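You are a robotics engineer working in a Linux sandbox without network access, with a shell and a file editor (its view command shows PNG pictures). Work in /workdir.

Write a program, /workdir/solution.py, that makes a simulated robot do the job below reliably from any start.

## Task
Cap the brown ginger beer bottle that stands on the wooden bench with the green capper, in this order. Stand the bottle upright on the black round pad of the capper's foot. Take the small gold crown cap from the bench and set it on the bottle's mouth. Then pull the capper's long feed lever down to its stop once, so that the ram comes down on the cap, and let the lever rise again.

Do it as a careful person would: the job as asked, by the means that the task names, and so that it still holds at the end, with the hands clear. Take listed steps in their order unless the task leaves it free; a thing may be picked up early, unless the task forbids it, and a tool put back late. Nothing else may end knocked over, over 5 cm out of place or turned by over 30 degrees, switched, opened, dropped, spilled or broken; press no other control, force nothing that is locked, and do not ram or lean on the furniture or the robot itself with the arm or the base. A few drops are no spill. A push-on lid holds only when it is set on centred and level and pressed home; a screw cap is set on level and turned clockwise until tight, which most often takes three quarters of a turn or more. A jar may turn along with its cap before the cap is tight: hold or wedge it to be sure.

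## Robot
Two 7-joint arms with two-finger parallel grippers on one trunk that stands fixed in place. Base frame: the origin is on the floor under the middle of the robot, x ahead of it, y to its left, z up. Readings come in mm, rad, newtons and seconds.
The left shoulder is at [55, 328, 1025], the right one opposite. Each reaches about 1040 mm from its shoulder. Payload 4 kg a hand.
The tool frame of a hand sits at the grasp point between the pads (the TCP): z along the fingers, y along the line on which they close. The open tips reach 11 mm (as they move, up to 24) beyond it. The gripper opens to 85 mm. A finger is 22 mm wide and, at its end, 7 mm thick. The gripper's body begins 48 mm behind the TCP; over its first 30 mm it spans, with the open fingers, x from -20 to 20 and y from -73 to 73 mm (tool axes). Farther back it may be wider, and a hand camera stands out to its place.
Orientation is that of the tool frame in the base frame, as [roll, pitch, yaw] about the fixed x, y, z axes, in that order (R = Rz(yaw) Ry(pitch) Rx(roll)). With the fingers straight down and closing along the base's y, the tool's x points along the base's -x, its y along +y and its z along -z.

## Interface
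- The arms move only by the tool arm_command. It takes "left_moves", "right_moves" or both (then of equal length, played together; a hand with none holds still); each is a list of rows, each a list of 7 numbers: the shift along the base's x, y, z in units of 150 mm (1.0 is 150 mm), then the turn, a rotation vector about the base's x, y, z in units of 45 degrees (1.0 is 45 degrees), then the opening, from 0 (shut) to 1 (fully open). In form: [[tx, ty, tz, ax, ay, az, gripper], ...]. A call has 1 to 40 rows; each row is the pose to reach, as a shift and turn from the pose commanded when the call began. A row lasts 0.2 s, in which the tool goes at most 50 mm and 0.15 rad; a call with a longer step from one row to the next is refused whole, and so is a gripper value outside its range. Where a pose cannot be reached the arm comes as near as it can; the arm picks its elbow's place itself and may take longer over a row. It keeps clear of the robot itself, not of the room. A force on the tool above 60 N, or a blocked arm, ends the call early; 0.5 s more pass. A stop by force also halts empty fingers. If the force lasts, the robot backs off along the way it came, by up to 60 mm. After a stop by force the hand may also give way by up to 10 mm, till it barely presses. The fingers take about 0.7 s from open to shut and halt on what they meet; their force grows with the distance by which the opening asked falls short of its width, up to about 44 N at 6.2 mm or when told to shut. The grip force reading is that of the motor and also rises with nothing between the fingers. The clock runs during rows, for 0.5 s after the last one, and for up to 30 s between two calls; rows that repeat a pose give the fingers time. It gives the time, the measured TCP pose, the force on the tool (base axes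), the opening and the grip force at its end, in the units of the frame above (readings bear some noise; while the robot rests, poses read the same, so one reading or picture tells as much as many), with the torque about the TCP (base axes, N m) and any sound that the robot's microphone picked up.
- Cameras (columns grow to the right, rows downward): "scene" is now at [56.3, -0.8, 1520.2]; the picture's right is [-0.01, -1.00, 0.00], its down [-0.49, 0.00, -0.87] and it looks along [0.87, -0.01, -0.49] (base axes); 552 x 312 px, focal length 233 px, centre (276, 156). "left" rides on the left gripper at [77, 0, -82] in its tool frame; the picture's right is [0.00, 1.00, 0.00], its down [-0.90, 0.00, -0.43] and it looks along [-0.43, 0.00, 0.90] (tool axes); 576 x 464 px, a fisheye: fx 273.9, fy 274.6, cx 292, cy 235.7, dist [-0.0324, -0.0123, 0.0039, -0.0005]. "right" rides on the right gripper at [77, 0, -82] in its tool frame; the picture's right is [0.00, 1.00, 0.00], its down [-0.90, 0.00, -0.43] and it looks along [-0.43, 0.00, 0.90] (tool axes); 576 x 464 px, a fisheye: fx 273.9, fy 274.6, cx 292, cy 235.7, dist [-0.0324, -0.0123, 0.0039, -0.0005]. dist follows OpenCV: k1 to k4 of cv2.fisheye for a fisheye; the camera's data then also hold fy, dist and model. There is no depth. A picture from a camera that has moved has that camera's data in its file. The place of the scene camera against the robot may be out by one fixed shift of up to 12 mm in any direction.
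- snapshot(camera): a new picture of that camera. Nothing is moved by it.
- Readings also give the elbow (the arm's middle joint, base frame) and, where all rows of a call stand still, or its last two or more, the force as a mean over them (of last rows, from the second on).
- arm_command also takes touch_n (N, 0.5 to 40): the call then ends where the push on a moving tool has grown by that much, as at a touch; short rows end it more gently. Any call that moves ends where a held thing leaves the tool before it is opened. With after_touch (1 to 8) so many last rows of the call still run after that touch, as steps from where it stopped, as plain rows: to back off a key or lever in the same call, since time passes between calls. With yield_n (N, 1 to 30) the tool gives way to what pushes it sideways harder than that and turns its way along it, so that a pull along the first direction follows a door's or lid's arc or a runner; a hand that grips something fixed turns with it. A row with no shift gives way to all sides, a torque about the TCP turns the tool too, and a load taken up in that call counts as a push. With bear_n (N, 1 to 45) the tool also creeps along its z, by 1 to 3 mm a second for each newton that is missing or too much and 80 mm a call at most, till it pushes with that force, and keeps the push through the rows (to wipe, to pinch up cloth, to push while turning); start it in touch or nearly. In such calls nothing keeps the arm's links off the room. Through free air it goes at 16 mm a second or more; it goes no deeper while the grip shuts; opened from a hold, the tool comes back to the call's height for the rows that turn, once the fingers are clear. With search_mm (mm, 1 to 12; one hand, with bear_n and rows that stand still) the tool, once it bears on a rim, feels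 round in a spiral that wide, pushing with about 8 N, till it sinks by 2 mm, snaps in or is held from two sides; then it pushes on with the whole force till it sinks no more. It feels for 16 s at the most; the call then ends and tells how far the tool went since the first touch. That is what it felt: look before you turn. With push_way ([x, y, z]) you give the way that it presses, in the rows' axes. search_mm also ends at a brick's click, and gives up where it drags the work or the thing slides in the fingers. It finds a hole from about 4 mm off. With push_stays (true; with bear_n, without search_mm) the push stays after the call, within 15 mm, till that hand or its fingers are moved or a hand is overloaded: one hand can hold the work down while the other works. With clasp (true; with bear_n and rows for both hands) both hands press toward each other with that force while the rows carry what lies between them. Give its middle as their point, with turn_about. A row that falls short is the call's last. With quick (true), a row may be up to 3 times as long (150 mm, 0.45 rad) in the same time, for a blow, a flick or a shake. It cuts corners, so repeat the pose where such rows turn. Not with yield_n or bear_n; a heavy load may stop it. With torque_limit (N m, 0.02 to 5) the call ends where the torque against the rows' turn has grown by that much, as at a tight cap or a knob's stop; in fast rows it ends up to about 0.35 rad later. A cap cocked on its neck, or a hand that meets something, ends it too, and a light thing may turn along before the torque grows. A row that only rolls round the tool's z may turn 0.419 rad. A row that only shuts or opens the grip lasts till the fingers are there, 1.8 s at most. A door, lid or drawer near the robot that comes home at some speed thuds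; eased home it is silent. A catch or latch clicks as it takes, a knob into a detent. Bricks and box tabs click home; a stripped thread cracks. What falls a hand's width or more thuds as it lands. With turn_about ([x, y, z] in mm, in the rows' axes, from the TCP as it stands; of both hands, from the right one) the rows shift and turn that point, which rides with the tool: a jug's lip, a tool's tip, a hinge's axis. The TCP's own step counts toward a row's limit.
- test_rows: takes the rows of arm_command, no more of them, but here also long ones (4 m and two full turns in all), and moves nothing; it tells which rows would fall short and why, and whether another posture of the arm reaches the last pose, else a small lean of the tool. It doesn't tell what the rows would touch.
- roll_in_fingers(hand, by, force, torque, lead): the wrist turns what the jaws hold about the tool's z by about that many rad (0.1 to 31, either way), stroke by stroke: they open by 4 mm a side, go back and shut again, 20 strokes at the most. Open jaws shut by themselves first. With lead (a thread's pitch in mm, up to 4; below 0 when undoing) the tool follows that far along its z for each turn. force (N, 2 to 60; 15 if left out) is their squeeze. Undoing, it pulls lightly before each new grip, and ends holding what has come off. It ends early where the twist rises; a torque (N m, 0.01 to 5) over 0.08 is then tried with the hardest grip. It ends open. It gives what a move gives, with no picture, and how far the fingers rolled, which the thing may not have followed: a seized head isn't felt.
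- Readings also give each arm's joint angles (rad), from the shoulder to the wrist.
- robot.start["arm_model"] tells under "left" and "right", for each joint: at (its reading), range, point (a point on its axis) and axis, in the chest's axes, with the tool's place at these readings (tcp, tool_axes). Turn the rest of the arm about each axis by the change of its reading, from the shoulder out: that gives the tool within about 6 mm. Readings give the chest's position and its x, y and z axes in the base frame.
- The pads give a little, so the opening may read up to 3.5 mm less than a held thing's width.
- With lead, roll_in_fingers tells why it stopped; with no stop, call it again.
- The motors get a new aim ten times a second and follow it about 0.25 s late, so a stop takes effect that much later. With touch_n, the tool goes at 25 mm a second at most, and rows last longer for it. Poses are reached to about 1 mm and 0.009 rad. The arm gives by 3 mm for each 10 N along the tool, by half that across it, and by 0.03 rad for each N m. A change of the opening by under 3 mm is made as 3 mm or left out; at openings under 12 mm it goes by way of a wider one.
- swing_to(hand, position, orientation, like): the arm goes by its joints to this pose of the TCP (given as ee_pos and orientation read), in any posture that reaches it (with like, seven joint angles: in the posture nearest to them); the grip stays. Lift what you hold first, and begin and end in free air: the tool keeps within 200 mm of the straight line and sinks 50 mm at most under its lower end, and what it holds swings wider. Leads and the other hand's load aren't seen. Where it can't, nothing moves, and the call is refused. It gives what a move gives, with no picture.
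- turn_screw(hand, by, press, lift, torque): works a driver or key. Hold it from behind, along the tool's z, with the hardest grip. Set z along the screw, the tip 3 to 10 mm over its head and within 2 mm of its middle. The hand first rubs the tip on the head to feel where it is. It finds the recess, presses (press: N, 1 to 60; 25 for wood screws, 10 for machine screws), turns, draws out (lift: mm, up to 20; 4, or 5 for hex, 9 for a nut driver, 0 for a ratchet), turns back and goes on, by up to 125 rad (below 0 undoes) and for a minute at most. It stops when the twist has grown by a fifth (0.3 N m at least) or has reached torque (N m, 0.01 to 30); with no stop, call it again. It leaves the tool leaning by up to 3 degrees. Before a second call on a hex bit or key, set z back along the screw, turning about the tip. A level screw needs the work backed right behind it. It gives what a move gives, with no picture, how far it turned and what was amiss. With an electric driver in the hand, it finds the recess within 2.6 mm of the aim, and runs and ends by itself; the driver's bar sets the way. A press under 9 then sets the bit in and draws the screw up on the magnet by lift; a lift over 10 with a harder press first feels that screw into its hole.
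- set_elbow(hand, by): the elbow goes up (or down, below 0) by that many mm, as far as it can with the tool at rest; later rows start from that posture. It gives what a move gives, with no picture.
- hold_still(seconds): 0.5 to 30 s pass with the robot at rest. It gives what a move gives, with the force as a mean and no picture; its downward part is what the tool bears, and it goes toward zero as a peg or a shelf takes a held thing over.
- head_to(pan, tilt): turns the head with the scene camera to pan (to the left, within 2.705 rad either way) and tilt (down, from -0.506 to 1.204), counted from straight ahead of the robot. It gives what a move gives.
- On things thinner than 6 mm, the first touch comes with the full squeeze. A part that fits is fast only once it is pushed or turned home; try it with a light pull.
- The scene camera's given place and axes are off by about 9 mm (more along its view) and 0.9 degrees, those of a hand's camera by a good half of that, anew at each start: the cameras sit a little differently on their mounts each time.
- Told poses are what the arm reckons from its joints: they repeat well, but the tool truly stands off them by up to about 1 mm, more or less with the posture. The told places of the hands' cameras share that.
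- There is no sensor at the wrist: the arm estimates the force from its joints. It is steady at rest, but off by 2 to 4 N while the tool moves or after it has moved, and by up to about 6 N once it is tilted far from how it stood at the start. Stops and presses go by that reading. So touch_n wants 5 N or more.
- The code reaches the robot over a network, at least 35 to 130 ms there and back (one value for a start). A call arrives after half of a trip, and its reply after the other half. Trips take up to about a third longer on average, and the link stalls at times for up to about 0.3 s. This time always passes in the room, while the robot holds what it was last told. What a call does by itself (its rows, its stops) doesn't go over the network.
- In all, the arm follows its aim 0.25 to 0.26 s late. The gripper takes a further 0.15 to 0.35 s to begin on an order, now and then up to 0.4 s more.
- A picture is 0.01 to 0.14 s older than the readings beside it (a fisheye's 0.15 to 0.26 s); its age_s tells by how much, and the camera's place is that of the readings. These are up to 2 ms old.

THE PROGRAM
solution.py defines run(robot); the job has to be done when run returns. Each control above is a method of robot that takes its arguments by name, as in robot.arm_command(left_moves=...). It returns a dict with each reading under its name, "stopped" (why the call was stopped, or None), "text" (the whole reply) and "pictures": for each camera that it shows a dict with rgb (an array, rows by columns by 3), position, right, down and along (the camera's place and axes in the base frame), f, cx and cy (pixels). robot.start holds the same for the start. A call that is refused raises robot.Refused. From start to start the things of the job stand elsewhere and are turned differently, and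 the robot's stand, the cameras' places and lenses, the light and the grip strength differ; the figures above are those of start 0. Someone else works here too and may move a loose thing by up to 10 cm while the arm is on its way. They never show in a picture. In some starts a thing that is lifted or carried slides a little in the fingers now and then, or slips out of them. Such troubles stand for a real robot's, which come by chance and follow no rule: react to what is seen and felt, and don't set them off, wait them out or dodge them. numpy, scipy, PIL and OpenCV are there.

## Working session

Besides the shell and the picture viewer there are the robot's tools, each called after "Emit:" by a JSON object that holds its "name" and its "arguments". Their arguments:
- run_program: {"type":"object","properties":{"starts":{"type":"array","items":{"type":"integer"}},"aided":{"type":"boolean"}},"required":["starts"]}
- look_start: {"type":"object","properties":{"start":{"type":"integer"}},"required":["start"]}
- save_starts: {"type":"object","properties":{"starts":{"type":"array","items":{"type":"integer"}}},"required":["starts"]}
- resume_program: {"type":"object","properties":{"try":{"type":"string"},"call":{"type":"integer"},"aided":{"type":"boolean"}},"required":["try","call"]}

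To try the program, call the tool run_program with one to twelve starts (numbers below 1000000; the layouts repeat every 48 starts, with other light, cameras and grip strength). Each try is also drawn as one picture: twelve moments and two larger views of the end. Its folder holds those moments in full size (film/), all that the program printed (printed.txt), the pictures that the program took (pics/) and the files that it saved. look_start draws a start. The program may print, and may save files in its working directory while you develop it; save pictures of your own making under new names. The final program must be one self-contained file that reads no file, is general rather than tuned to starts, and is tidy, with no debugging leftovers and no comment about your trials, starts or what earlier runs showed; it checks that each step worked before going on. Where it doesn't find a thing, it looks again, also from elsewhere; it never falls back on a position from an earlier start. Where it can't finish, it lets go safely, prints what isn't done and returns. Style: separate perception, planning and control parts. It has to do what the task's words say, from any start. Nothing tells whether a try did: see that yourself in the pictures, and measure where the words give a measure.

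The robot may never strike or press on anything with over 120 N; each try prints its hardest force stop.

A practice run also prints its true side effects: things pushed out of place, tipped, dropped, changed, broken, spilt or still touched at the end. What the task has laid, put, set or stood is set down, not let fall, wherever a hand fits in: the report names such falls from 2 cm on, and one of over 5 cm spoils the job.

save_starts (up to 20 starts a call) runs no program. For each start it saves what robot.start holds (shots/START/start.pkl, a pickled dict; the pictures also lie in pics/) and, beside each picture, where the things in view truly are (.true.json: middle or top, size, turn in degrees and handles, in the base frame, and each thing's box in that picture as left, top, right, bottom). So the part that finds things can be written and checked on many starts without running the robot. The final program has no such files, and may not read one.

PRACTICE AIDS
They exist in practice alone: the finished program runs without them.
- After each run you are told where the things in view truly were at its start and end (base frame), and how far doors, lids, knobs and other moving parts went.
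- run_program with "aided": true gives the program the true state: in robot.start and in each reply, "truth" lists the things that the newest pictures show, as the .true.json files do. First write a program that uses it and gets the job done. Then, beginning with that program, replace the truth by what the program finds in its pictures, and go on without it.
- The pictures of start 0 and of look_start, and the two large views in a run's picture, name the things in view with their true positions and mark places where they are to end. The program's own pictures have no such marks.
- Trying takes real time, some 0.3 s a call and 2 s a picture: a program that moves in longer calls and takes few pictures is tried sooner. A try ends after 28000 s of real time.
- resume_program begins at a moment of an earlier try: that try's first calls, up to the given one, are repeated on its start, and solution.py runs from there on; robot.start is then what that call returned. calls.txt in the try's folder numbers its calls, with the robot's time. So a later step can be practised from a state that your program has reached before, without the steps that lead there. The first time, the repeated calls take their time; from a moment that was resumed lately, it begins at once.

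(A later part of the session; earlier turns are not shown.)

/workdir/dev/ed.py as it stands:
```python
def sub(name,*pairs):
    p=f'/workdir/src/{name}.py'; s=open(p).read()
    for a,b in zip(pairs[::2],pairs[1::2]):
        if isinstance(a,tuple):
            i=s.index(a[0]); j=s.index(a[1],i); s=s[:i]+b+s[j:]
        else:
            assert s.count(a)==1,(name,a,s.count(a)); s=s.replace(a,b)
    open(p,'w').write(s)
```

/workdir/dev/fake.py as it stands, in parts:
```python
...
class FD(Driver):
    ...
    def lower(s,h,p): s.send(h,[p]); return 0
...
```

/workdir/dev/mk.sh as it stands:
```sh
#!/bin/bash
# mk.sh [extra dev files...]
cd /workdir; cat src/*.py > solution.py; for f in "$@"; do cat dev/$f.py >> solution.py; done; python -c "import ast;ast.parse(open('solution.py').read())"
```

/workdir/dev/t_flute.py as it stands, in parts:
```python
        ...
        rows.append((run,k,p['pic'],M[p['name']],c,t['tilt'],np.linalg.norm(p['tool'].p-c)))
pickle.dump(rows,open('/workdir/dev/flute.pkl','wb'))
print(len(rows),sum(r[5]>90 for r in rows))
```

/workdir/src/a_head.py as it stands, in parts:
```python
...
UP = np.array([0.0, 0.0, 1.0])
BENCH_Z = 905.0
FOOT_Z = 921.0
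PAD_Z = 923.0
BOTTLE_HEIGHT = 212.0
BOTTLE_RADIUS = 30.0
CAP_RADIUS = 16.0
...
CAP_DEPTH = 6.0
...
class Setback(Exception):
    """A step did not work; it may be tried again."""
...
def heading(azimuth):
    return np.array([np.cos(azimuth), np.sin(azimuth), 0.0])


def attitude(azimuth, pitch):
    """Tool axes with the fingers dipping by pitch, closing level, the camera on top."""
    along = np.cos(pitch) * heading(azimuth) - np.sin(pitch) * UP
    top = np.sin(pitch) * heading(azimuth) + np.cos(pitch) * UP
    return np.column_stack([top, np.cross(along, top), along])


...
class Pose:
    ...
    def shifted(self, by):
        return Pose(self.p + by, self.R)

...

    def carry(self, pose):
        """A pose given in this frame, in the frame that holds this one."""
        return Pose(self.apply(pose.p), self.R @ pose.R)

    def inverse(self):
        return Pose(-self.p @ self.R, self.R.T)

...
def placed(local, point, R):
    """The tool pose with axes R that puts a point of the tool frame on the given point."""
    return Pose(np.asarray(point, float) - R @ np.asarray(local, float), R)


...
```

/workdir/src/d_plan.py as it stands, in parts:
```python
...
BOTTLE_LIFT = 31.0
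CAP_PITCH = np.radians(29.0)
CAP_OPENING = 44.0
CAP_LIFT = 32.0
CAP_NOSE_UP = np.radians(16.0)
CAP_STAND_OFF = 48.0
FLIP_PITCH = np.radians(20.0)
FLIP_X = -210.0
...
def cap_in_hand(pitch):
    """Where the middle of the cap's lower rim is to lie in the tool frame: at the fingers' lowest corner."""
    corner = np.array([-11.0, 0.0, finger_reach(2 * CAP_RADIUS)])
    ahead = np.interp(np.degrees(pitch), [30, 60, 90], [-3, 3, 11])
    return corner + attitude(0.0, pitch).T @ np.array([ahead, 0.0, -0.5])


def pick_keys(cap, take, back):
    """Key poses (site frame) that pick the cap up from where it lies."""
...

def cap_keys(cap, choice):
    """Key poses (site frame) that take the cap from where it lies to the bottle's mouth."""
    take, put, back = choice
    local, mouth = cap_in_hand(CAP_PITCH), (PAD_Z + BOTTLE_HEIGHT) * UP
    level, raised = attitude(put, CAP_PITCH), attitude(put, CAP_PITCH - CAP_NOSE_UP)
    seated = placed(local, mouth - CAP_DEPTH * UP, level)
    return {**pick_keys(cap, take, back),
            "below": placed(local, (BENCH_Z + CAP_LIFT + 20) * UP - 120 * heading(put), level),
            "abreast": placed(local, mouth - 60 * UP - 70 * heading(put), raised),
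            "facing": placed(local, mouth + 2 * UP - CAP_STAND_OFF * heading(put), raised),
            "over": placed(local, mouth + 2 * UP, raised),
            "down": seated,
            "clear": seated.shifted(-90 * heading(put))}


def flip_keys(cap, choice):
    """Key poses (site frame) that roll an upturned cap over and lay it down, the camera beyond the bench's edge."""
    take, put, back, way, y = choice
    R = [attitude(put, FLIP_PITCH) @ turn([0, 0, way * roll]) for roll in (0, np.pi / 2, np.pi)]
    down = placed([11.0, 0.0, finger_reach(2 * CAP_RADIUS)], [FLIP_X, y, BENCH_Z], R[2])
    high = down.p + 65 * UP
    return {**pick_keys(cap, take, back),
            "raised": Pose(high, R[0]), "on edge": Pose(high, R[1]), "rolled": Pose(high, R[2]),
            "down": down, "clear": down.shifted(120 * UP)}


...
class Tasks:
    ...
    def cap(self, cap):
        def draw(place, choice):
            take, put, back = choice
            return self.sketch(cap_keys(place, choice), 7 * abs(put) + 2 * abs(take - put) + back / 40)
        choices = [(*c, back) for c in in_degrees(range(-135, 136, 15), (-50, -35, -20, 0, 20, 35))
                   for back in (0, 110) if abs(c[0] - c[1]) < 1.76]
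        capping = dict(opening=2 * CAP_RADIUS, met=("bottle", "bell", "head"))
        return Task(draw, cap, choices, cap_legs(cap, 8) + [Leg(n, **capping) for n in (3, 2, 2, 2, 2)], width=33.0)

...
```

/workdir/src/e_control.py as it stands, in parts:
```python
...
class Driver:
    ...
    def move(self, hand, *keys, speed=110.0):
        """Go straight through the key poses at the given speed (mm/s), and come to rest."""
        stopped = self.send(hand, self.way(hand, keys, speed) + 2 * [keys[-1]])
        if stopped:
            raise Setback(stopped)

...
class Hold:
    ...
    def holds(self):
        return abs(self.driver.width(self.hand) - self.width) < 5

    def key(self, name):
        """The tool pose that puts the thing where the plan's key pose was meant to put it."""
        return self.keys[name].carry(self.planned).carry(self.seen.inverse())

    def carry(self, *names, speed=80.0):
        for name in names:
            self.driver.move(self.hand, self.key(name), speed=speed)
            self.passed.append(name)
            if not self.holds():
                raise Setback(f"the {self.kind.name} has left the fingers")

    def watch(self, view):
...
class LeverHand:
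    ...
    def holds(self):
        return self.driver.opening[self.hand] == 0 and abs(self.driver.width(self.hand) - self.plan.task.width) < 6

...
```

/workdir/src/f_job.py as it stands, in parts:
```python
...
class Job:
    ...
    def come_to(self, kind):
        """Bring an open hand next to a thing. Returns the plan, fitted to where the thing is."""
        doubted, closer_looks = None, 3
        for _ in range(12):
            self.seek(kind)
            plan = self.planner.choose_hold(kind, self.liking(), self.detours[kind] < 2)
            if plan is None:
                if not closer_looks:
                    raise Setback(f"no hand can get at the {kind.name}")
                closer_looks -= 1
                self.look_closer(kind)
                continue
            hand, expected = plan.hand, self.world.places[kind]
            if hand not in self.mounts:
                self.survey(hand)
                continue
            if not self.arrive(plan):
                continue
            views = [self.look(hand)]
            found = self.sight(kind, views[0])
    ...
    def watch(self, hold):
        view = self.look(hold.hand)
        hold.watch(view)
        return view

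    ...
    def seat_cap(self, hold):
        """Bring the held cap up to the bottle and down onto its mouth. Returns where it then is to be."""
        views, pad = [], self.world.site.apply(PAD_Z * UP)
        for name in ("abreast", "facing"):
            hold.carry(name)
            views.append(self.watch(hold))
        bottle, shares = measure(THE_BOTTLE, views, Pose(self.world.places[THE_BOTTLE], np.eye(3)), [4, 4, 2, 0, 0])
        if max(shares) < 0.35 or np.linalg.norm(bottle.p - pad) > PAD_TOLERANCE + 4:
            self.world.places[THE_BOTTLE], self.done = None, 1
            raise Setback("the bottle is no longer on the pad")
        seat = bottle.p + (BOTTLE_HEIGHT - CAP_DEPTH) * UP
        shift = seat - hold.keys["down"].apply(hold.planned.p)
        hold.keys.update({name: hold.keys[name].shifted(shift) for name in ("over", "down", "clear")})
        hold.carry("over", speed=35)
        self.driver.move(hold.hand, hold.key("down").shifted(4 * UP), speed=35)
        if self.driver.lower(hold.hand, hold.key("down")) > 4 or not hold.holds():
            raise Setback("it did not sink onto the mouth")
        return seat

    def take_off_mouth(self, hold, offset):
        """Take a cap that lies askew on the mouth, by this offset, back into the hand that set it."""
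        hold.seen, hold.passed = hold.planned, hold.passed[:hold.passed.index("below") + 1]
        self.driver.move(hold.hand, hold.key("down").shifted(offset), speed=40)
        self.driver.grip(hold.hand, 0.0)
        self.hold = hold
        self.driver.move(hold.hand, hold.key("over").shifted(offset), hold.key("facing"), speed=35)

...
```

```bash
cd /workdir; cat > /tmp/e.py <<'EOF'
import sys; sys.path.insert(0,'/workdir/dev')
from ed import sub
sub('a_head','PAD_Z = 923.0\n','PAD_Z = 923.0\nBELL_Z = 1163.0\n')
sub('d_plan',
'CAP_PITCH = np.radians(29.0)\n','CAP_PITCH = np.radians(29.0)\nCAP_VIEW_PITCH = np.radians(13.0)\n',
'CAP_NOSE_UP = np.radians(16.0)\nCAP_STAND_OFF = 48.0\n','UNDER_BELL_Z = BELL_Z - 12.5\n',
('def cap_keys(cap, choice):','def flip_keys'),
'''def cap_keys(cap, choice):
    """Key poses (site frame) that take the cap from where it lies to the bottle's mouth.

    The fingers pass level under the bell. The cap's front is then raised, and clears the mouth.
    """
    take, put, back = choice
    local, mouth = cap_in_hand(CAP_PITCH), (PAD_Z + BOTTLE_HEIGHT) * UP

    def held(height, short, pitch):
        return placed(local, height - short * heading(put), attitude(put, pitch))
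    return {**pick_keys(cap, take, back),
            "below": held((BENCH_Z + CAP_LIFT + 20) * UP, 120, CAP_PITCH),
            "abreast": held(mouth - 60 * UP, 70, CAP_VIEW_PITCH),
            "facing": held(mouth + 2 * UP, 48, CAP_VIEW_PITCH),
            "entry": held((UNDER_BELL_Z + local[0]) * UP, 34, 0.0),
            "under bell": held((UNDER_BELL_Z + local[0]) * UP, 2.5, 0.0),
            "down": held(mouth - CAP_DEPTH * UP, 0, CAP_PITCH),
            "clear": held(mouth - CAP_DEPTH * UP, 90, CAP_PITCH)}


''',
'for n in (3, 2, 2, 2, 2)], width=33.0)','for n in (3, 2, 2, 1, 3, 2)], 33.0)')
sub('e_control',
('''        """The tool pose that puts the thing where the plan's key''','    def carry('),
'''        """The tool pose that puts the thing where the plan's key pose was meant to put it.

        Under the bell, the fingers have to keep their height and attitude.
        """
        key = self.keys[name]
        if name in ("entry", "under bell"):
            return key.shifted(key.R @ (self.planned.p - self.seen.p) * [1, 1, 0])
        return key.carry(self.planned).carry(self.seen.inverse())

''')
sub('f_job',
('''        hold.keys.update({name''','''        return seat'''),
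'''        for name in ("entry", "under bell", "down", "clear"):
            hold.keys[name] = hold.keys[name].shifted(shift * [1, 1, name == "down"])
        hold.carry("entry", speed=60)
        self.watch(hold)
        hold.carry("under bell", speed=35)
        self.driver.move(hold.hand, hold.key("down").shifted(4 * UP), speed=60)
        if not -4 < self.driver.lower(hold.hand, hold.key("down")) < 8 or not hold.holds():
            raise Setback("it did not come to rest on the mouth")
''',
'''self.driver.move(hold.hand, hold.key("over").shifted(offset), hold.key("facing"), speed=35)''',
'''self.driver.move(hold.hand, *map(hold.key, ("under bell", "entry", "facing")), speed=35)''',
'''                closer_looks -= 1
''','''                closer_looks -= 1
                self.blind.clear()
''')
EOF
python /tmp/e.py; cd dev; sed -i 's/^        T\[k\]=p$/        T[k]=p/' fake.py; (timeout 560 python fake.py 0 $(seq 0 2 35) > /tmp/f0.txt 2>&1 & timeout 560 python fake.py 0 $(seq 1 2 35) > /tmp/f1.txt 2>&1; wait); cat /tmp/f0.txt /tmp/f1.txt | sed 's/\[[^]]*\] \[[^]]*\]//; s/L[lr].*//' | tr '\n' '|'
```

```text
<string>:1460: UserWarning: Gimbal lock detected. Setting third angle to zero since it is not possible to uniquely determine all angles.|0  Sr58 Br32 Cr27! Cr27 |2  Sr72 Br44 Cr27 |4  Sr64 Br41 Cr27 |6  Sr101 Br46 Cr27 |8  Sr56 Br46a Cr27 |10  Sl41 Bl27 Cl23 |12  Sl41 Bl32 Cl25a |14  Sl36 Bl36 Sr84a Cr27 |16  Sr54 Br46a! Br33 Cr27 |18  Sr25 Br46 Dslider36 [-110. -135.] Cr27 |20  Sr74 Br34 Cr27 |22  Sl41 Bl33 Cl23 |24  Sr58 Br15a Cr27 |26  Sr69 Br46 Cr27 |28  Sr62 Br34 Cr27 |30  Sl50 Bl37 Cl27 |32  Sr41 Br46 Dslider31 [-195.   95.] Cr27 |34  Sl55 Bl48 Cl27 |<string>:1460: UserWarning: Gimbal lock detected. Setting third angle to zero since it is not possible to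 uniquely determine all angles.|1  Sr53 Br23 Dslider34 [ -30. -125.] Sl49 Cl24a |3  Sr43 Br33 Cr27 |5  Sr40 Br41 Cr27 |7  Sr41 Br31 Cr27 |9  Sr63 Br33 Cr27! Cr27 |11  Sr46 Br31 Dslider53 [-110. -135.] Cr23 |13  Sr56 Br35 Cr20 |15  Sr61 Br46 Cr27 |17  Sr65 Br46a Cr27 |19  Sr70 Br27 Cr27 |21  Sr60 Br32 Dslider22 [-195.   95.] Cr23 |23  Sr65 Br40 Cr27 |25  Sr44 Br46 Cr27 |27  Sr40 Br45 Cr27 |29  Sl30 Bl46 Dslidel13 [ -30. -125.] Cl27 |31  Sr56 Br45 Cr27 |33  Sl45 Bl34 Dslidel24a [-110. -135.] Cl27 |35  Sr66 Br36a Cr27 |
```

```bash
cd /workdir; dev/mk.sh spy
```

```text
(no output)
```

Emit:
{"name": "run_program", "arguments": {"starts": [97,117,4,107,120,125], "aided": true}}

```text
start 97: the program ran to its end; ended at 520 s after 217 calls; force stops 0; side effects: none; picture: runs/023_start97/film.png
truly, at the start (base frame, mm): ginger beer bottle middle [411.0, -59.0, 1011.0], turned -173.0 degrees; bottle capper foot top [590.0, -330.0, 923.0], turned -90.0 degrees; left ginger beer bottle's neck top [411.0, -59.0, 1111.0], turned -173.0 degrees; bottle capper lever middle [594.0, -363.0, 1378.0], turned to -0.0 degrees (shut 0.0, open 85.0); gingham jar cover middle [448.0, 367.0, 906.0], its own corners [[531.0, 445.0, 906.0], [374.0, 450.0, 906.0], [366.0, 293.0, 906.0], [524.0, 288.0, 906.0]], 100% lying open; capper ram middle [590.0, -330.0, 1232.0], slid to -0.0 (shut 0.0, open 50.0); ice cream maker switch middle [587.0, 502.0, 940.0], turned to -9.0 degrees (shut -9.0, open 9.0); fruit press plate middle [550.0, 80.0, 1250.0], slid to 0.0 (shut 0.0, open 172.0); fruit press crank middle [502.0, 80.0, 1312.0], turned to 0.0 degrees (shut 0.0, open 360.0); ice cream maker lid middle [697.0, 470.0, 1073.0], turned to -0.0 degrees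 (shut 0.0, open 100.0); gingham jar cover middle [448.0, 607.0, 905.0], its own corners [[524.0, 692.0, 906.0], [367.0, 683.0, 906.0], [373.0, 526.0, 906.0], [531.0, 535.0, 906.0]], 100% lying open; can crusher ram middle [550.0, -670.0, 1166.0], slid to -0.0 (shut 0.0, open 115.0); jam jar middle [88.0, -576.0, 1209.0], turned 136.0 degrees; ice cream maker middle [696.0, 470.0, 986.0], turned -90.0 degrees; food tin middle [86.0, -576.0, 895.0], turned 173.0 degrees
truly, at the end (base frame, mm): ginger beer bottle middle [589.0, -330.0, 1029.0], turned -138.0 degrees; bottle capper foot top [590.0, -330.0, 923.0], turned -90.0 degrees; left ginger beer bottle's neck top [589.0, -330.0, 1129.0], turned -138.0 degrees; bottle capper lever middle [594.0, -363.0, 1378.0], turned to -0.0 degrees (shut 0.0, open 85.0); capper ram middle [590.0, -330.0, 1232.0], slid to 0.0 (shut 0.0, open 50.0); fruit press plate middle [550.0, 80.0, 1250.0], slid to 0.0 (shut 0.0, open 172.0); fruit press crank middle [502.0, 80.0, 1312.0], turned to 0.0 degrees (shut 0.0, open 360.0); strawberry middle [745.0, -130.0, 925.0], turned -178.0 degrees; strawberry middle [768.0, -158.0, 924.0], turned -90.0 degrees; berry bowl middle [770.0, -130.0, 926.0], turned -180.0 degrees; strawberry middle [766.0, -106.0, 923.0], turned 92.0 degrees; strawberry middle [794.0, -131.0, 926.0], turned 0.0 degrees
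truly, parts that move: bottle capper lever turns from 0 (shut) to 85 (open) degrees: -0 at the start, -0 to 54.9 on the way, -0 at the end; capper ram slides from 0 (shut) to 50 (open) mm: -0 at the start, -0 to 32.3 on the way, 0 at the end; ice cream maker switch turns from -9 (shut) to 9 (open) degrees: -9 at the start, -9 to -9 on the way, -9 at the end; fruit press plate slides from 0 (shut) to 172 (open) mm: 0 at the start, 0 to 0 on the way, 0 at the end; fruit press crank turns from 0 (shut) to 360 (open) degrees: 0 at the start, 0 to 0 on the way, 0 at the end; ice cream maker lid turns from 0 (shut) to 100 (open) degrees: -0 at the start, -0 to -0 on the way, -0 at the end; can crusher ram slides from 0 (shut) to 115 (open) mm: -0 at the start, -0 to -0 on the way, -0 at the end; can crusher lever turns from 0 (shut) to 85 (open) degrees: -0 at the start, -0 to -0 on the way, -0 at the end
Sr70 Br32 [21]w59.2 SLID bottle [-3.8 -0.3  1.5] tilt 0 
[31] Could not stand the bottle on the pad yet: the bottle has slipped in the fingers 
 Br32 Vr29 Sl33a Bl32a Bl32 [80]w58.9 SLID bottle [-31.1  -0.3  14.9] tilt 0 
[85] Could not stand the bottle on the pad yet: the bottle has slipped in the fingers 
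 Bl29 [96]w59.2 SLID bottle [-25.6  -0.4  13.3] tilt 0 
[111] Could not stand the bottle on the pad yet: the bottle has slipped in the fingers 
 Bl32! Bl32 Bl28 [128]w59.2 [146]stood [ 0.4 -0.1] [-1.  1.] Cr23a Cr18 [165]w34.0 [187]capped (array([  1.,   1., 104.]), 0) Lr41 [204]pulled [-45.   0. 180.] a54.9 10@47.4 11@50.5 11@52.0 11@53.4 14@54.5 25@54.7 35@54.9 Vl111a 
[217] All steps were taken, but the capped bottle is not to be seen on the pad. 
 t=520.1

start 117: the program ran to its end; ended at 197 s after 103 calls; force stops 0; side effects: none; picture: runs/023_start117/film.png
truly, at the start (base frame, mm): ginger beer bottle middle [581.0, -146.0, 1011.0], turned 83.0 degrees; bottle capper foot top [590.0, -330.0, 923.0], turned -90.0 degrees; crown cap middle [438.0, -302.0, 908.0], turned 153.0 degrees; left ginger beer bottle's neck top [581.0, -146.0, 1111.0], turned 83.0 degrees; bottle capper lever middle [594.0, -363.0, 1378.0], turned to -0.0 degrees (shut 0.0, open 85.0); gingham jar cover middle [448.0, 367.0, 906.0], its own corners [[531.0, 445.0, 906.0], [374.0, 450.0, 906.0], [366.0, 293.0, 906.0], [524.0, 288.0, 906.0]], 100% lying open; capper ram middle [590.0, -330.0, 1232.0], slid to -0.0 (shut 0.0, open 50.0); fruit press plate middle [550.0, 80.0, 1250.0], slid to 0.0 (shut 0.0, open 172.0); fruit press crank middle [502.0, 80.0, 1312.0], turned to 0.0 degrees (shut 0.0, open 360.0); ice cream maker lid middle [697.0, 470.0, 1073.0], turned to -0.0 degrees (shut 0.0, open 100.0); gingham jar cover middle [448.0, 607.0, 905.0], its own corners [[524.0, 692.0, 906.0], [367.0, 683.0, 906.0], [373.0, 526.0, 906.0], [531.0, 535.0, 906.0]], 100% lying open; can crusher ram middle [550.0, -670.0, 1166.0], slid to -0.0 (shut 0.0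, open 115.0); ice cream maker middle [696.0, 470.0, 986.0], turned -90.0 degrees; food tin middle [86.0, -576.0, 895.0], turned 173.0 degrees
truly, at the end (base frame, mm): ginger beer bottle middle [588.0, -325.0, 1029.0], turned 78.0 degrees; bottle capper foot top [590.0, -330.0, 923.0], turned -90.0 degrees; left ginger beer bottle's neck top [588.0, -325.0, 1129.0], turned 78.0 degrees; bottle capper lever middle [594.0, -363.0, 1378.0], turned to -0.0 degrees (shut 0.0, open 85.0); capper ram middle [590.0, -330.0, 1232.0], slid to 0.0 (shut 0.0, open 50.0); pickle jar middle [783.0, -282.0, 1549.0], turned -129.0 degrees; hops jar clip middle [743.0, -164.0, 1591.0], turned to -0.0 degrees (shut 0.0, open 80.0); pickle jar middle [782.0, -383.0, 1549.0], turned -50.0 degrees; can crusher ram middle [550.0, -670.0, 1166.0], slid to -0.0 (shut 0.0, open 115.0); storage jar middle [795.0, -166.0, 1562.0], turned -92.0 degrees; pickle jar middle [779.0, -486.0, 1549.0], turned -66.0 degrees; can crusher lever middle [554.0, -703.0, 1346.0], turned to -0.0 degrees (shut 0.0, open 85.0); hops jar lid middle [795.0, -166.0, 1634.0], turned to -0.0 degrees (shut 0.0, open 125.0); fruit press crank middle [502.0, 80.0, 1312.0], turned to 0.0 degrees (shut 0.0, open 360.0); fruit press plate middle [550.0, 80.0, 1250.0], slid to 0.0 (shut 0.0, open 172.0); jam jar middle [-12.0, -575.0, 1209.0], turned 156.0 degrees
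truly, parts that move: bottle capper lever turns from 0 (shut) to 85 (open) degrees: -0 at the start, -0 to 55 on the way, -0 at the end; capper ram slides from 0 (shut) to 50 (open) mm: -0 at the start, -0 to 32.3 on the way, 0 at the end; fruit press plate slides from 0 (shut) to 172 (open) mm: 0 at the start, 0 to 0 on the way, 0 at the end; fruit press crank turns from 0 (shut) to 360 (open) degrees: 0 at the start, 0 to 0 on the way, 0 at the end; ice cream maker lid turns from 0 (shut) to 100 (open) degrees: -0 at the start, -0 to -0 on the way, -0 at the end; can crusher ram slides from 0 (shut) to 115 (open) mm: -0 at the start, -0 to -0 on the way, -0 at the end; can crusher lever turns from 0 (shut) to 85 (open) degrees: -0 at the start, -0 to -0 on the way, -0 at the end; hops jar clip turns from 0 (shut) to 80 (open) degrees: -0 at the start, -0 to -0 on the way, -0 at the end
Sl30 Bl33a! Bl38 [19]w58.8 [37]stood [ 0.9 -0. ] [-3.  5.] Dslidel23 Cl27 MOVED[52] cap [-152.   28.  908.] -> [-192.   94.  908.] tilt 0 hand 149 Cl27 [56]w34.0 SLID cap [-1.8  0.7 -1.1] tilt 16 SLID cap [-0.3 -0.2 -2.2] tilt 29 [78]capped (array([  0.,   0., 104.]), 0) Ll31 [97]pulled [-60.   0. 180.] a53.8 18@54.5 25@54.6 31@54.7 35@54.8 40@54.9 41@54.9 45@55.0 
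[103] Done: the bottle stands capped on the pad. 
 t=196.6

start 4: the program ran to its end; ended at 175 s after 91 calls; force stops 0; side effects: none; picture: runs/023_start4/film.png
truly, at the start (base frame, mm): ginger beer bottle middle [348.0, 270.0, 1011.0], turned 65.0 degrees; bottle capper foot top [651.0, 255.0, 923.0], turned -45.0 degrees; crown cap middle [426.0, 140.0, 908.0], turned 14.0 degrees; left ginger beer bottle's neck top [348.0, 270.0, 1111.0], turned 65.0 degrees; bottle capper lever middle [676.0, 234.0, 1378.0], turned to -0.0 degrees (shut 0.0, open 85.0); jam jar middle [399.0, -344.0, 1209.0], turned -159.0 degrees; jam jar middle [470.0, -274.0, 1209.0], turned -179.0 degrees; jam jar middle [327.0, -421.0, 1209.0], turned -143.0 degrees; jam jar middle [469.0, -424.0, 1209.0], turned -118.0 degrees; jam jar middle [538.0, -351.0, 1209.0], turned -85.0 degrees; fruit press plate middle [332.0, 516.0, 1250.0], slid to 0.0 (shut 0.0, open 172.0); jam jar middle [396.0, -494.0, 1209.0], turned -113.0 degrees; capper ram middle [651.0, 255.0, 1232.0], slid to -0.0 (shut 0.0, open 50.0); strawberry middle [619.0, 506.0, 925.0], turned -133.0 degrees; strawberry middle [616.0, 537.0, 923.0], turned 137.0 degrees; berry bowl middle [636.0, 523.0, 926.0], turned -135.0 degrees
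truly, at the end (base frame, mm): ginger beer bottle middle [650.0, 256.0, 1029.0], turned 36.0 degrees; bottle capper foot top [651.0, 255.0, 923.0], turned -45.0 degrees; left ginger beer bottle's neck top [650.0, 256.0, 1129.0], turned 36.0 degrees; bottle capper lever middle [676.0, 234.0, 1378.0], turned to -0.0 degrees (shut 0.0, open 85.0); capper ram middle [651.0, 255.0, 1232.0], slid to 0.0 (shut 0.0, open 50.0); fruit press crank middle [298.0, 482.0, 1312.0], turned to 0.0 degrees (shut 0.0, open 360.0); food tin middle [468.0, -276.0, 895.0], turned -142.0 degrees; jam jar middle [470.0, -274.0, 1209.0], turned -179.0 degrees; fruit press plate middle [332.0, 516.0, 1250.0], slid to 0.0 (shut 0.0, open 172.0); can crusher lever middle [888.0, -34.0, 1346.0], turned to -0.0 degrees (shut 0.0, open 85.0)
truly, parts that move: bottle capper lever turns from 0 (shut) to 85 (open) degrees: -0 at the start, -0 to 54.8 on the way, -0 at the end; fruit press plate slides from 0 (shut) to 172 (open) mm: 0 at the start, 0 to 0 on the way, 0 at the end; capper ram slides from 0 (shut) to 50 (open) mm: -0 at the start, -0 to 32.3 on the way, 0 at the end; can crusher ram slides from 0 (shut) to 115 (open) mm: -0 at the start, -0 to -0 on the way, -0 at the end; fruit press crank turns from 0 (shut) to 360 (open) degrees: 0 at the start, 0 to 0 on the way, 0 at the end; can crusher lever turns from 0 (shut) to 85 (open) degrees: -0 at the start, -0 to -0 on the way, -0 at the end
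Sr67 Br31 [15]w58.9 SLID bottle [-4.9 -0.3  2.1] tilt 0 [34]stood [0.2 0.1] [0.  1.4] Cr27! Cr27 Cr27 [45]w33.5 SLID cap [1.7 0.3 4.5] tilt 14 [67]capped (array([  2.,   1., 104.]), 0) Ll50a [87]pulled [-90. -20. 180.] a54.8 8@50.4 8@52.0 13@52.7 11@54.5 20@54.7 25@54.7 33@54.8 
[91] Done: the bottle stands capped on the pad. 
 t=175.3

start 107: the program ran to its end; ended at 255 s after 113 calls; force stops 0; side effects: none; picture: runs/023_start107/film.png
truly, at the start (base frame, mm): ginger beer bottle middle [462.0, -515.0, 1011.0], turned 55.0 degrees; bottle capper foot top [290.0, -686.0, 923.0], turned -135.0 degrees; crown cap middle [8.0, -742.0, 908.0], turned -71.0 degrees; left ginger beer bottle's neck top [462.0, -515.0, 1111.0], turned 55.0 degrees; bottle capper lever middle [270.0, -712.0, 1378.0], turned to -0.0 degrees (shut 0.0, open 85.0); fruit press plate middle [552.0, -368.0, 1250.0], slid to 0.0 (shut 0.0, open 172.0); fruit press crank middle [517.0, -334.0, 1312.0], turned to 0.0 degrees (shut 0.0, open 360.0); strawberry middle [541.0, -654.0, 925.0], turned 137.0 degrees; berry bowl middle [559.0, -672.0, 926.0], turned 135.0 degrees; strawberry middle [538.0, -690.0, 924.0], turned -135.0 degrees
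truly, at the end (base frame, mm): ginger beer bottle middle [289.0, -685.0, 1029.0], turned 29.0 degrees; bottle capper foot top [290.0, -686.0, 923.0], turned -135.0 degrees; left ginger beer bottle's neck top [289.0, -685.0, 1129.0], turned 29.0 degrees; bottle capper lever middle [270.0, -712.0, 1378.0], turned to -0.0 degrees (shut 0.0, open 85.0); capper ram middle [290.0, -686.0, 1232.0], slid to 0.0 (shut 0.0, open 50.0); fruit press plate middle [552.0, -368.0, 1250.0], slid to 0.0 (shut 0.0, open 172.0); fruit press crank middle [517.0, -334.0, 1312.0], turned to 0.0 degrees (shut 0.0, open 360.0); strawberry middle [541.0, -654.0, 925.0], turned 137.0 degrees; strawberry middle [538.0, -690.0, 924.0], turned -135.0 degrees; strawberry middle [573.0, -652.0, 923.0], turned 47.0 degrees; berry bowl middle [559.0, -672.0, 926.0], turned 135.0 degrees; strawberry middle [575.0, -689.0, 926.0], turned -45.0 degrees
truly, parts that move: bottle capper lever turns from 0 (shut) to 85 (open) degrees: -0 at the start, -0 to 54.7 on the way, -0 at the end; fruit press plate slides from 0 (shut) to 172 (open) mm: 0 at the start, 0 to 0 on the way, 0 at the end; fruit press crank turns from 0 (shut) to 360 (open) degrees: 0 at the start, 0 to 0 on the way, 0 at the end; malt jar clip turns from 0 (shut) to 80 (open) degrees: -0 at the start, -0 to -0 on the way, -0 at the end; yeast jar clip turns from 0 (shut) to 80 (open) degrees: -0 at the start, -0 to -0 on the way, -0 at the end; yeast jar lid turns from 0 (shut) to 125 (open) degrees: -0 at the start, -0 to -0 on the way, -0 at the end; hops jar clip turns from 0 (shut) to 80 (open) degrees: -0 at the start, -0 to -0 on the way, -0 at the end; hops jar lid turns from 0 (shut) to 125 (open) degrees: -0 at the start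, -0 to -0 on the way, -0 at the end
Sr44 Br33 [24]w59.1 [43]stood [-0.3 -0.5] [-1.4 -0. ] Dslider40 Dslider52 Cr23 MOVED[61] cap [-160. -239.  908.] -> [-112. -144.  908.] tilt 0 hand 118 [63]w34.1 [85]capped (array([  1.,   0., 104.]), 0) Lr52 [100]pulled [-75. -20.   0.] a54.9 9@47.4 9@50.4 9@51.8 10@52.7 11@54.4 19@54.6 25@54.7 Vr82 
[113] All steps were taken, but the capped bottle is not to be seen on the pad. 
 t=254.4

start 120: the program ran to its end; ended at 257 s after 102 calls; force stops 0; side effects: none; picture: runs/023_start120/film.png
truly, at the start (base frame, mm): ginger beer bottle middle [454.0, 419.0, 1011.0], turned -53.0 degrees; bottle capper foot top [651.0, 255.0, 923.0], turned -45.0 degrees; crown cap middle [771.0, 112.0, 908.0], turned 65.0 degrees; left ginger beer bottle's neck top [454.0, 419.0, 1111.0], turned -53.0 degrees; bottle capper lever middle [676.0, 234.0, 1378.0], turned to -0.0 degrees (shut 0.0, open 85.0); jam jar middle [399.0, -344.0, 1209.0], turned -159.0 degrees; jam jar middle [470.0, -274.0, 1209.0], turned -179.0 degrees; jam jar middle [327.0, -421.0, 1209.0], turned -143.0 degrees; jam jar middle [469.0, -424.0, 1209.0], turned -118.0 degrees; jam jar middle [538.0, -351.0, 1209.0], turned -85.0 degrees; fruit press plate middle [332.0, 516.0, 1250.0], slid to 0.0 (shut 0.0, open 172.0); fruit press crank middle [298.0, 482.0, 1312.0], turned to 0.0 degrees (shut 0.0, open 360.0); jam jar middle [396.0, -494.0, 1209.0], turned -113.0 degrees; storage jar middle [471.0, -297.0, 1550.0], turned -139.0 degrees; capper ram middle [651.0, 255.0, 1232.0], slid to -0.0 (shut 0.0, open 50.0); strawberry middle [619.0, 506.0, 925.0], turned -133.0 degrees
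truly, at the end (base frame, mm): ginger beer bottle middle [650.0, 253.0, 1029.0], turned -113.0 degrees; bottle capper foot top [651.0, 255.0, 923.0], turned -45.0 degrees; left ginger beer bottle's neck top [650.0, 253.0, 1129.0], turned -113.0 degrees; bottle capper lever middle [676.0, 234.0, 1378.0], turned to -0.0 degrees (shut 0.0, open 85.0); pickle jar middle [753.0, 425.0, 1549.0], turned -84.0 degrees; hops jar clip middle [641.0, 480.0, 1591.0], turned to -0.0 degrees (shut 0.0, open 80.0); capper ram middle [651.0, 255.0, 1232.0], slid to 0.0 (shut 0.0, open 50.0); storage jar middle [680.0, 515.0, 1562.0], turned -47.0 degrees; hops jar lid middle [680.0, 515.0, 1634.0], turned to -0.0 degrees (shut 0.0, open 125.0); pickle jar middle [894.0, 278.0, 1549.0], turned -21.0 degrees; yeast jar lid middle [589.0, 608.0, 1634.0], turned to -0.0 degrees (shut 0.0, open 125.0); fruit press crank middle [298.0, 482.0, 1312.0], turned to 0.0 degrees (shut 0.0, open 360.0); fruit press plate middle [332.0, 516.0, 1250.0], slid to 0.0 (shut 0.0, open 172.0); malt jar clip middle [462.0, 664.0, 1591.0], turned to -0.0 degrees (shut 0.0, open 80.0); storage jar middle [498.0, 702.0, 1562.0], turned -43.0 degrees; can crusher lever middle [888.0, -34.0, 1346.0], turned to -0.0 degrees (shut 0.0, open 85.0)
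truly, parts that move: bottle capper lever turns from 0 (shut) to 85 (open) degrees: -0 at the start, -0 to 54.9 on the way, -0 at the end; fruit press plate slides from 0 (shut) to 172 (open) mm: 0 at the start, 0 to 0 on the way, 0 at the end; fruit press crank turns from 0 (shut) to 360 (open) degrees: 0 at the start, 0 to 0 on the way, 0 at the end; capper ram slides from 0 (shut) to 50 (open) mm: -0 at the start, -0 to 32.3 on the way, 0 at the end; can crusher ram slides from 0 (shut) to 115 (open) mm: -0 at the start, -0 to -0 on the way, -0 at the end; can crusher lever turns from 0 (shut) to 85 (open) degrees: -0 at the start, -0 to -0 on the way, -0 at the end; hops jar clip turns from 0 (shut) to 80 (open) degrees: -0 at the start, -0 to -0 on the way, -0 at the end; hops jar lid turns from 0 (shut) to 125 (open) degrees: -0 at the start, -0 to -0 on the way, -0 at the end
Sr45 Br14a [17]w59.1 [35]stood [ 0.5 -0.8] [-2.1 -0.7] Vl30 Cr27! Cr27 [55]w33.9 [77]capped (array([  1.,   1., 104.]), 0) Ll50a [98]pulled [-90. -20. 180.] a54.7 6@51.6 6@52.6 4@54.4 11@54.6 18@54.7 22@54.8 27@54.9 
[102] Done: the bottle stands capped on the pad. 
 t=257.2

start 125: the program ran to its end; ended at 206 s after 108 calls; force stops 0; side effects: none; picture: runs/023_start125/film.png
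truly, at the start (base frame, mm): ginger beer bottle middle [494.0, 320.0, 1011.0], turned -113.0 degrees; bottle capper foot top [651.0, 255.0, 923.0], turned -45.0 degrees; crown cap middle [716.0, 225.0, 908.0], turned 79.0 degrees; left ginger beer bottle's neck top [494.0, 320.0, 1111.0], turned -113.0 degrees; bottle capper lever middle [676.0, 234.0, 1378.0], turned to -0.0 degrees (shut 0.0, open 85.0); jam jar middle [399.0, -344.0, 1209.0], turned -159.0 degrees; jam jar middle [470.0, -274.0, 1209.0], turned -179.0 degrees; jam jar middle [327.0, -421.0, 1209.0], turned -143.0 degrees; jam jar middle [469.0, -424.0, 1209.0], turned -118.0 degrees; jam jar middle [538.0, -351.0, 1209.0], turned -85.0 degrees; fruit press plate middle [332.0, 516.0, 1250.0], slid to 0.0 (shut 0.0, open 172.0); jam jar middle [396.0, -494.0, 1209.0], turned -113.0 degrees; storage jar middle [471.0, -297.0, 1550.0], turned -139.0 degrees; capper ram middle [651.0, 255.0, 1232.0], slid to -0.0 (shut 0.0, open 50.0); strawberry middle [619.0, 506.0, 925.0], turned -133.0 degrees; berry bowl middle [636.0, 523.0, 926.0], turned -135.0 degrees
truly, at the end (base frame, mm): ginger beer bottle middle [652.0, 253.0, 1029.0], turned -139.0 degrees; bottle capper foot top [651.0, 255.0, 923.0], turned -45.0 degrees; left ginger beer bottle's neck top [652.0, 253.0, 1129.0], turned -139.0 degrees; bottle capper lever middle [676.0, 234.0, 1378.0], turned to -0.0 degrees (shut 0.0, open 85.0); capper ram middle [651.0, 255.0, 1232.0], slid to 0.0 (shut 0.0, open 50.0); pickle jar middle [753.0, 425.0, 1549.0], turned -84.0 degrees; pickle jar middle [823.0, 353.0, 1549.0], turned -5.0 degrees; pickle jar middle [894.0, 278.0, 1549.0], turned -21.0 degrees; can crusher ram middle [863.0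, -14.0, 1166.0], slid to -0.0 (shut 0.0, open 115.0); fruit press crank middle [298.0, 482.0, 1312.0], turned to 0.0 degrees (shut 0.0, open 360.0); jam jar middle [470.0, -274.0, 1209.0], turned -179.0 degrees; fruit press plate middle [332.0, 516.0, 1250.0], slid to 0.0 (shut 0.0, open 172.0); can crusher lever middle [888.0, -34.0, 1346.0], turned to -0.0 degrees (shut 0.0, open 85.0)
truly, parts that move: bottle capper lever turns from 0 (shut) to 85 (open) degrees: -0 at the start, -0 to 54.9 on the way, -0 at the end; fruit press plate slides from 0 (shut) to 172 (open) mm: 0 at the start, 0 to 0 on the way, 0 at the end; capper ram slides from 0 (shut) to 50 (open) mm: -0 at the start, -0 to 32.3 on the way, 0 at the end; can crusher ram slides from 0 (shut) to 115 (open) mm: -0 at the start, -0 to -0 on the way, -0 at the end; can crusher lever turns from 0 (shut) to 85 (open) degrees: -0 at the start, -0 to -0 on the way, -0 at the end; fruit press crank turns from 0 (shut) to 360 (open) degrees: 0 at the start, 0 to 0 on the way, 0 at the end
Sr33 Br33 [15]w59.0 [33]stood [ 0.4 -0.7] [-1.4 -1.4] Dslider15 Dslider13 Cr27 MOVED[55] cap [ 25. -67. 908.] -> [ -21. -116.  908.] tilt 0 hand 139 Cr27 [59]w33.8 [81]capped (array([  2.,   1., 104.]), 0) Ll50a [98]pulled [-90. -20. 180.] a54.6 5@50.6 5@52.0 8@52.7 7@54.5 15@54.7 22@54.8 28@54.9 Vr52 
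[108] Done: the bottle stands capped on the pad. 
 t=205.6
```

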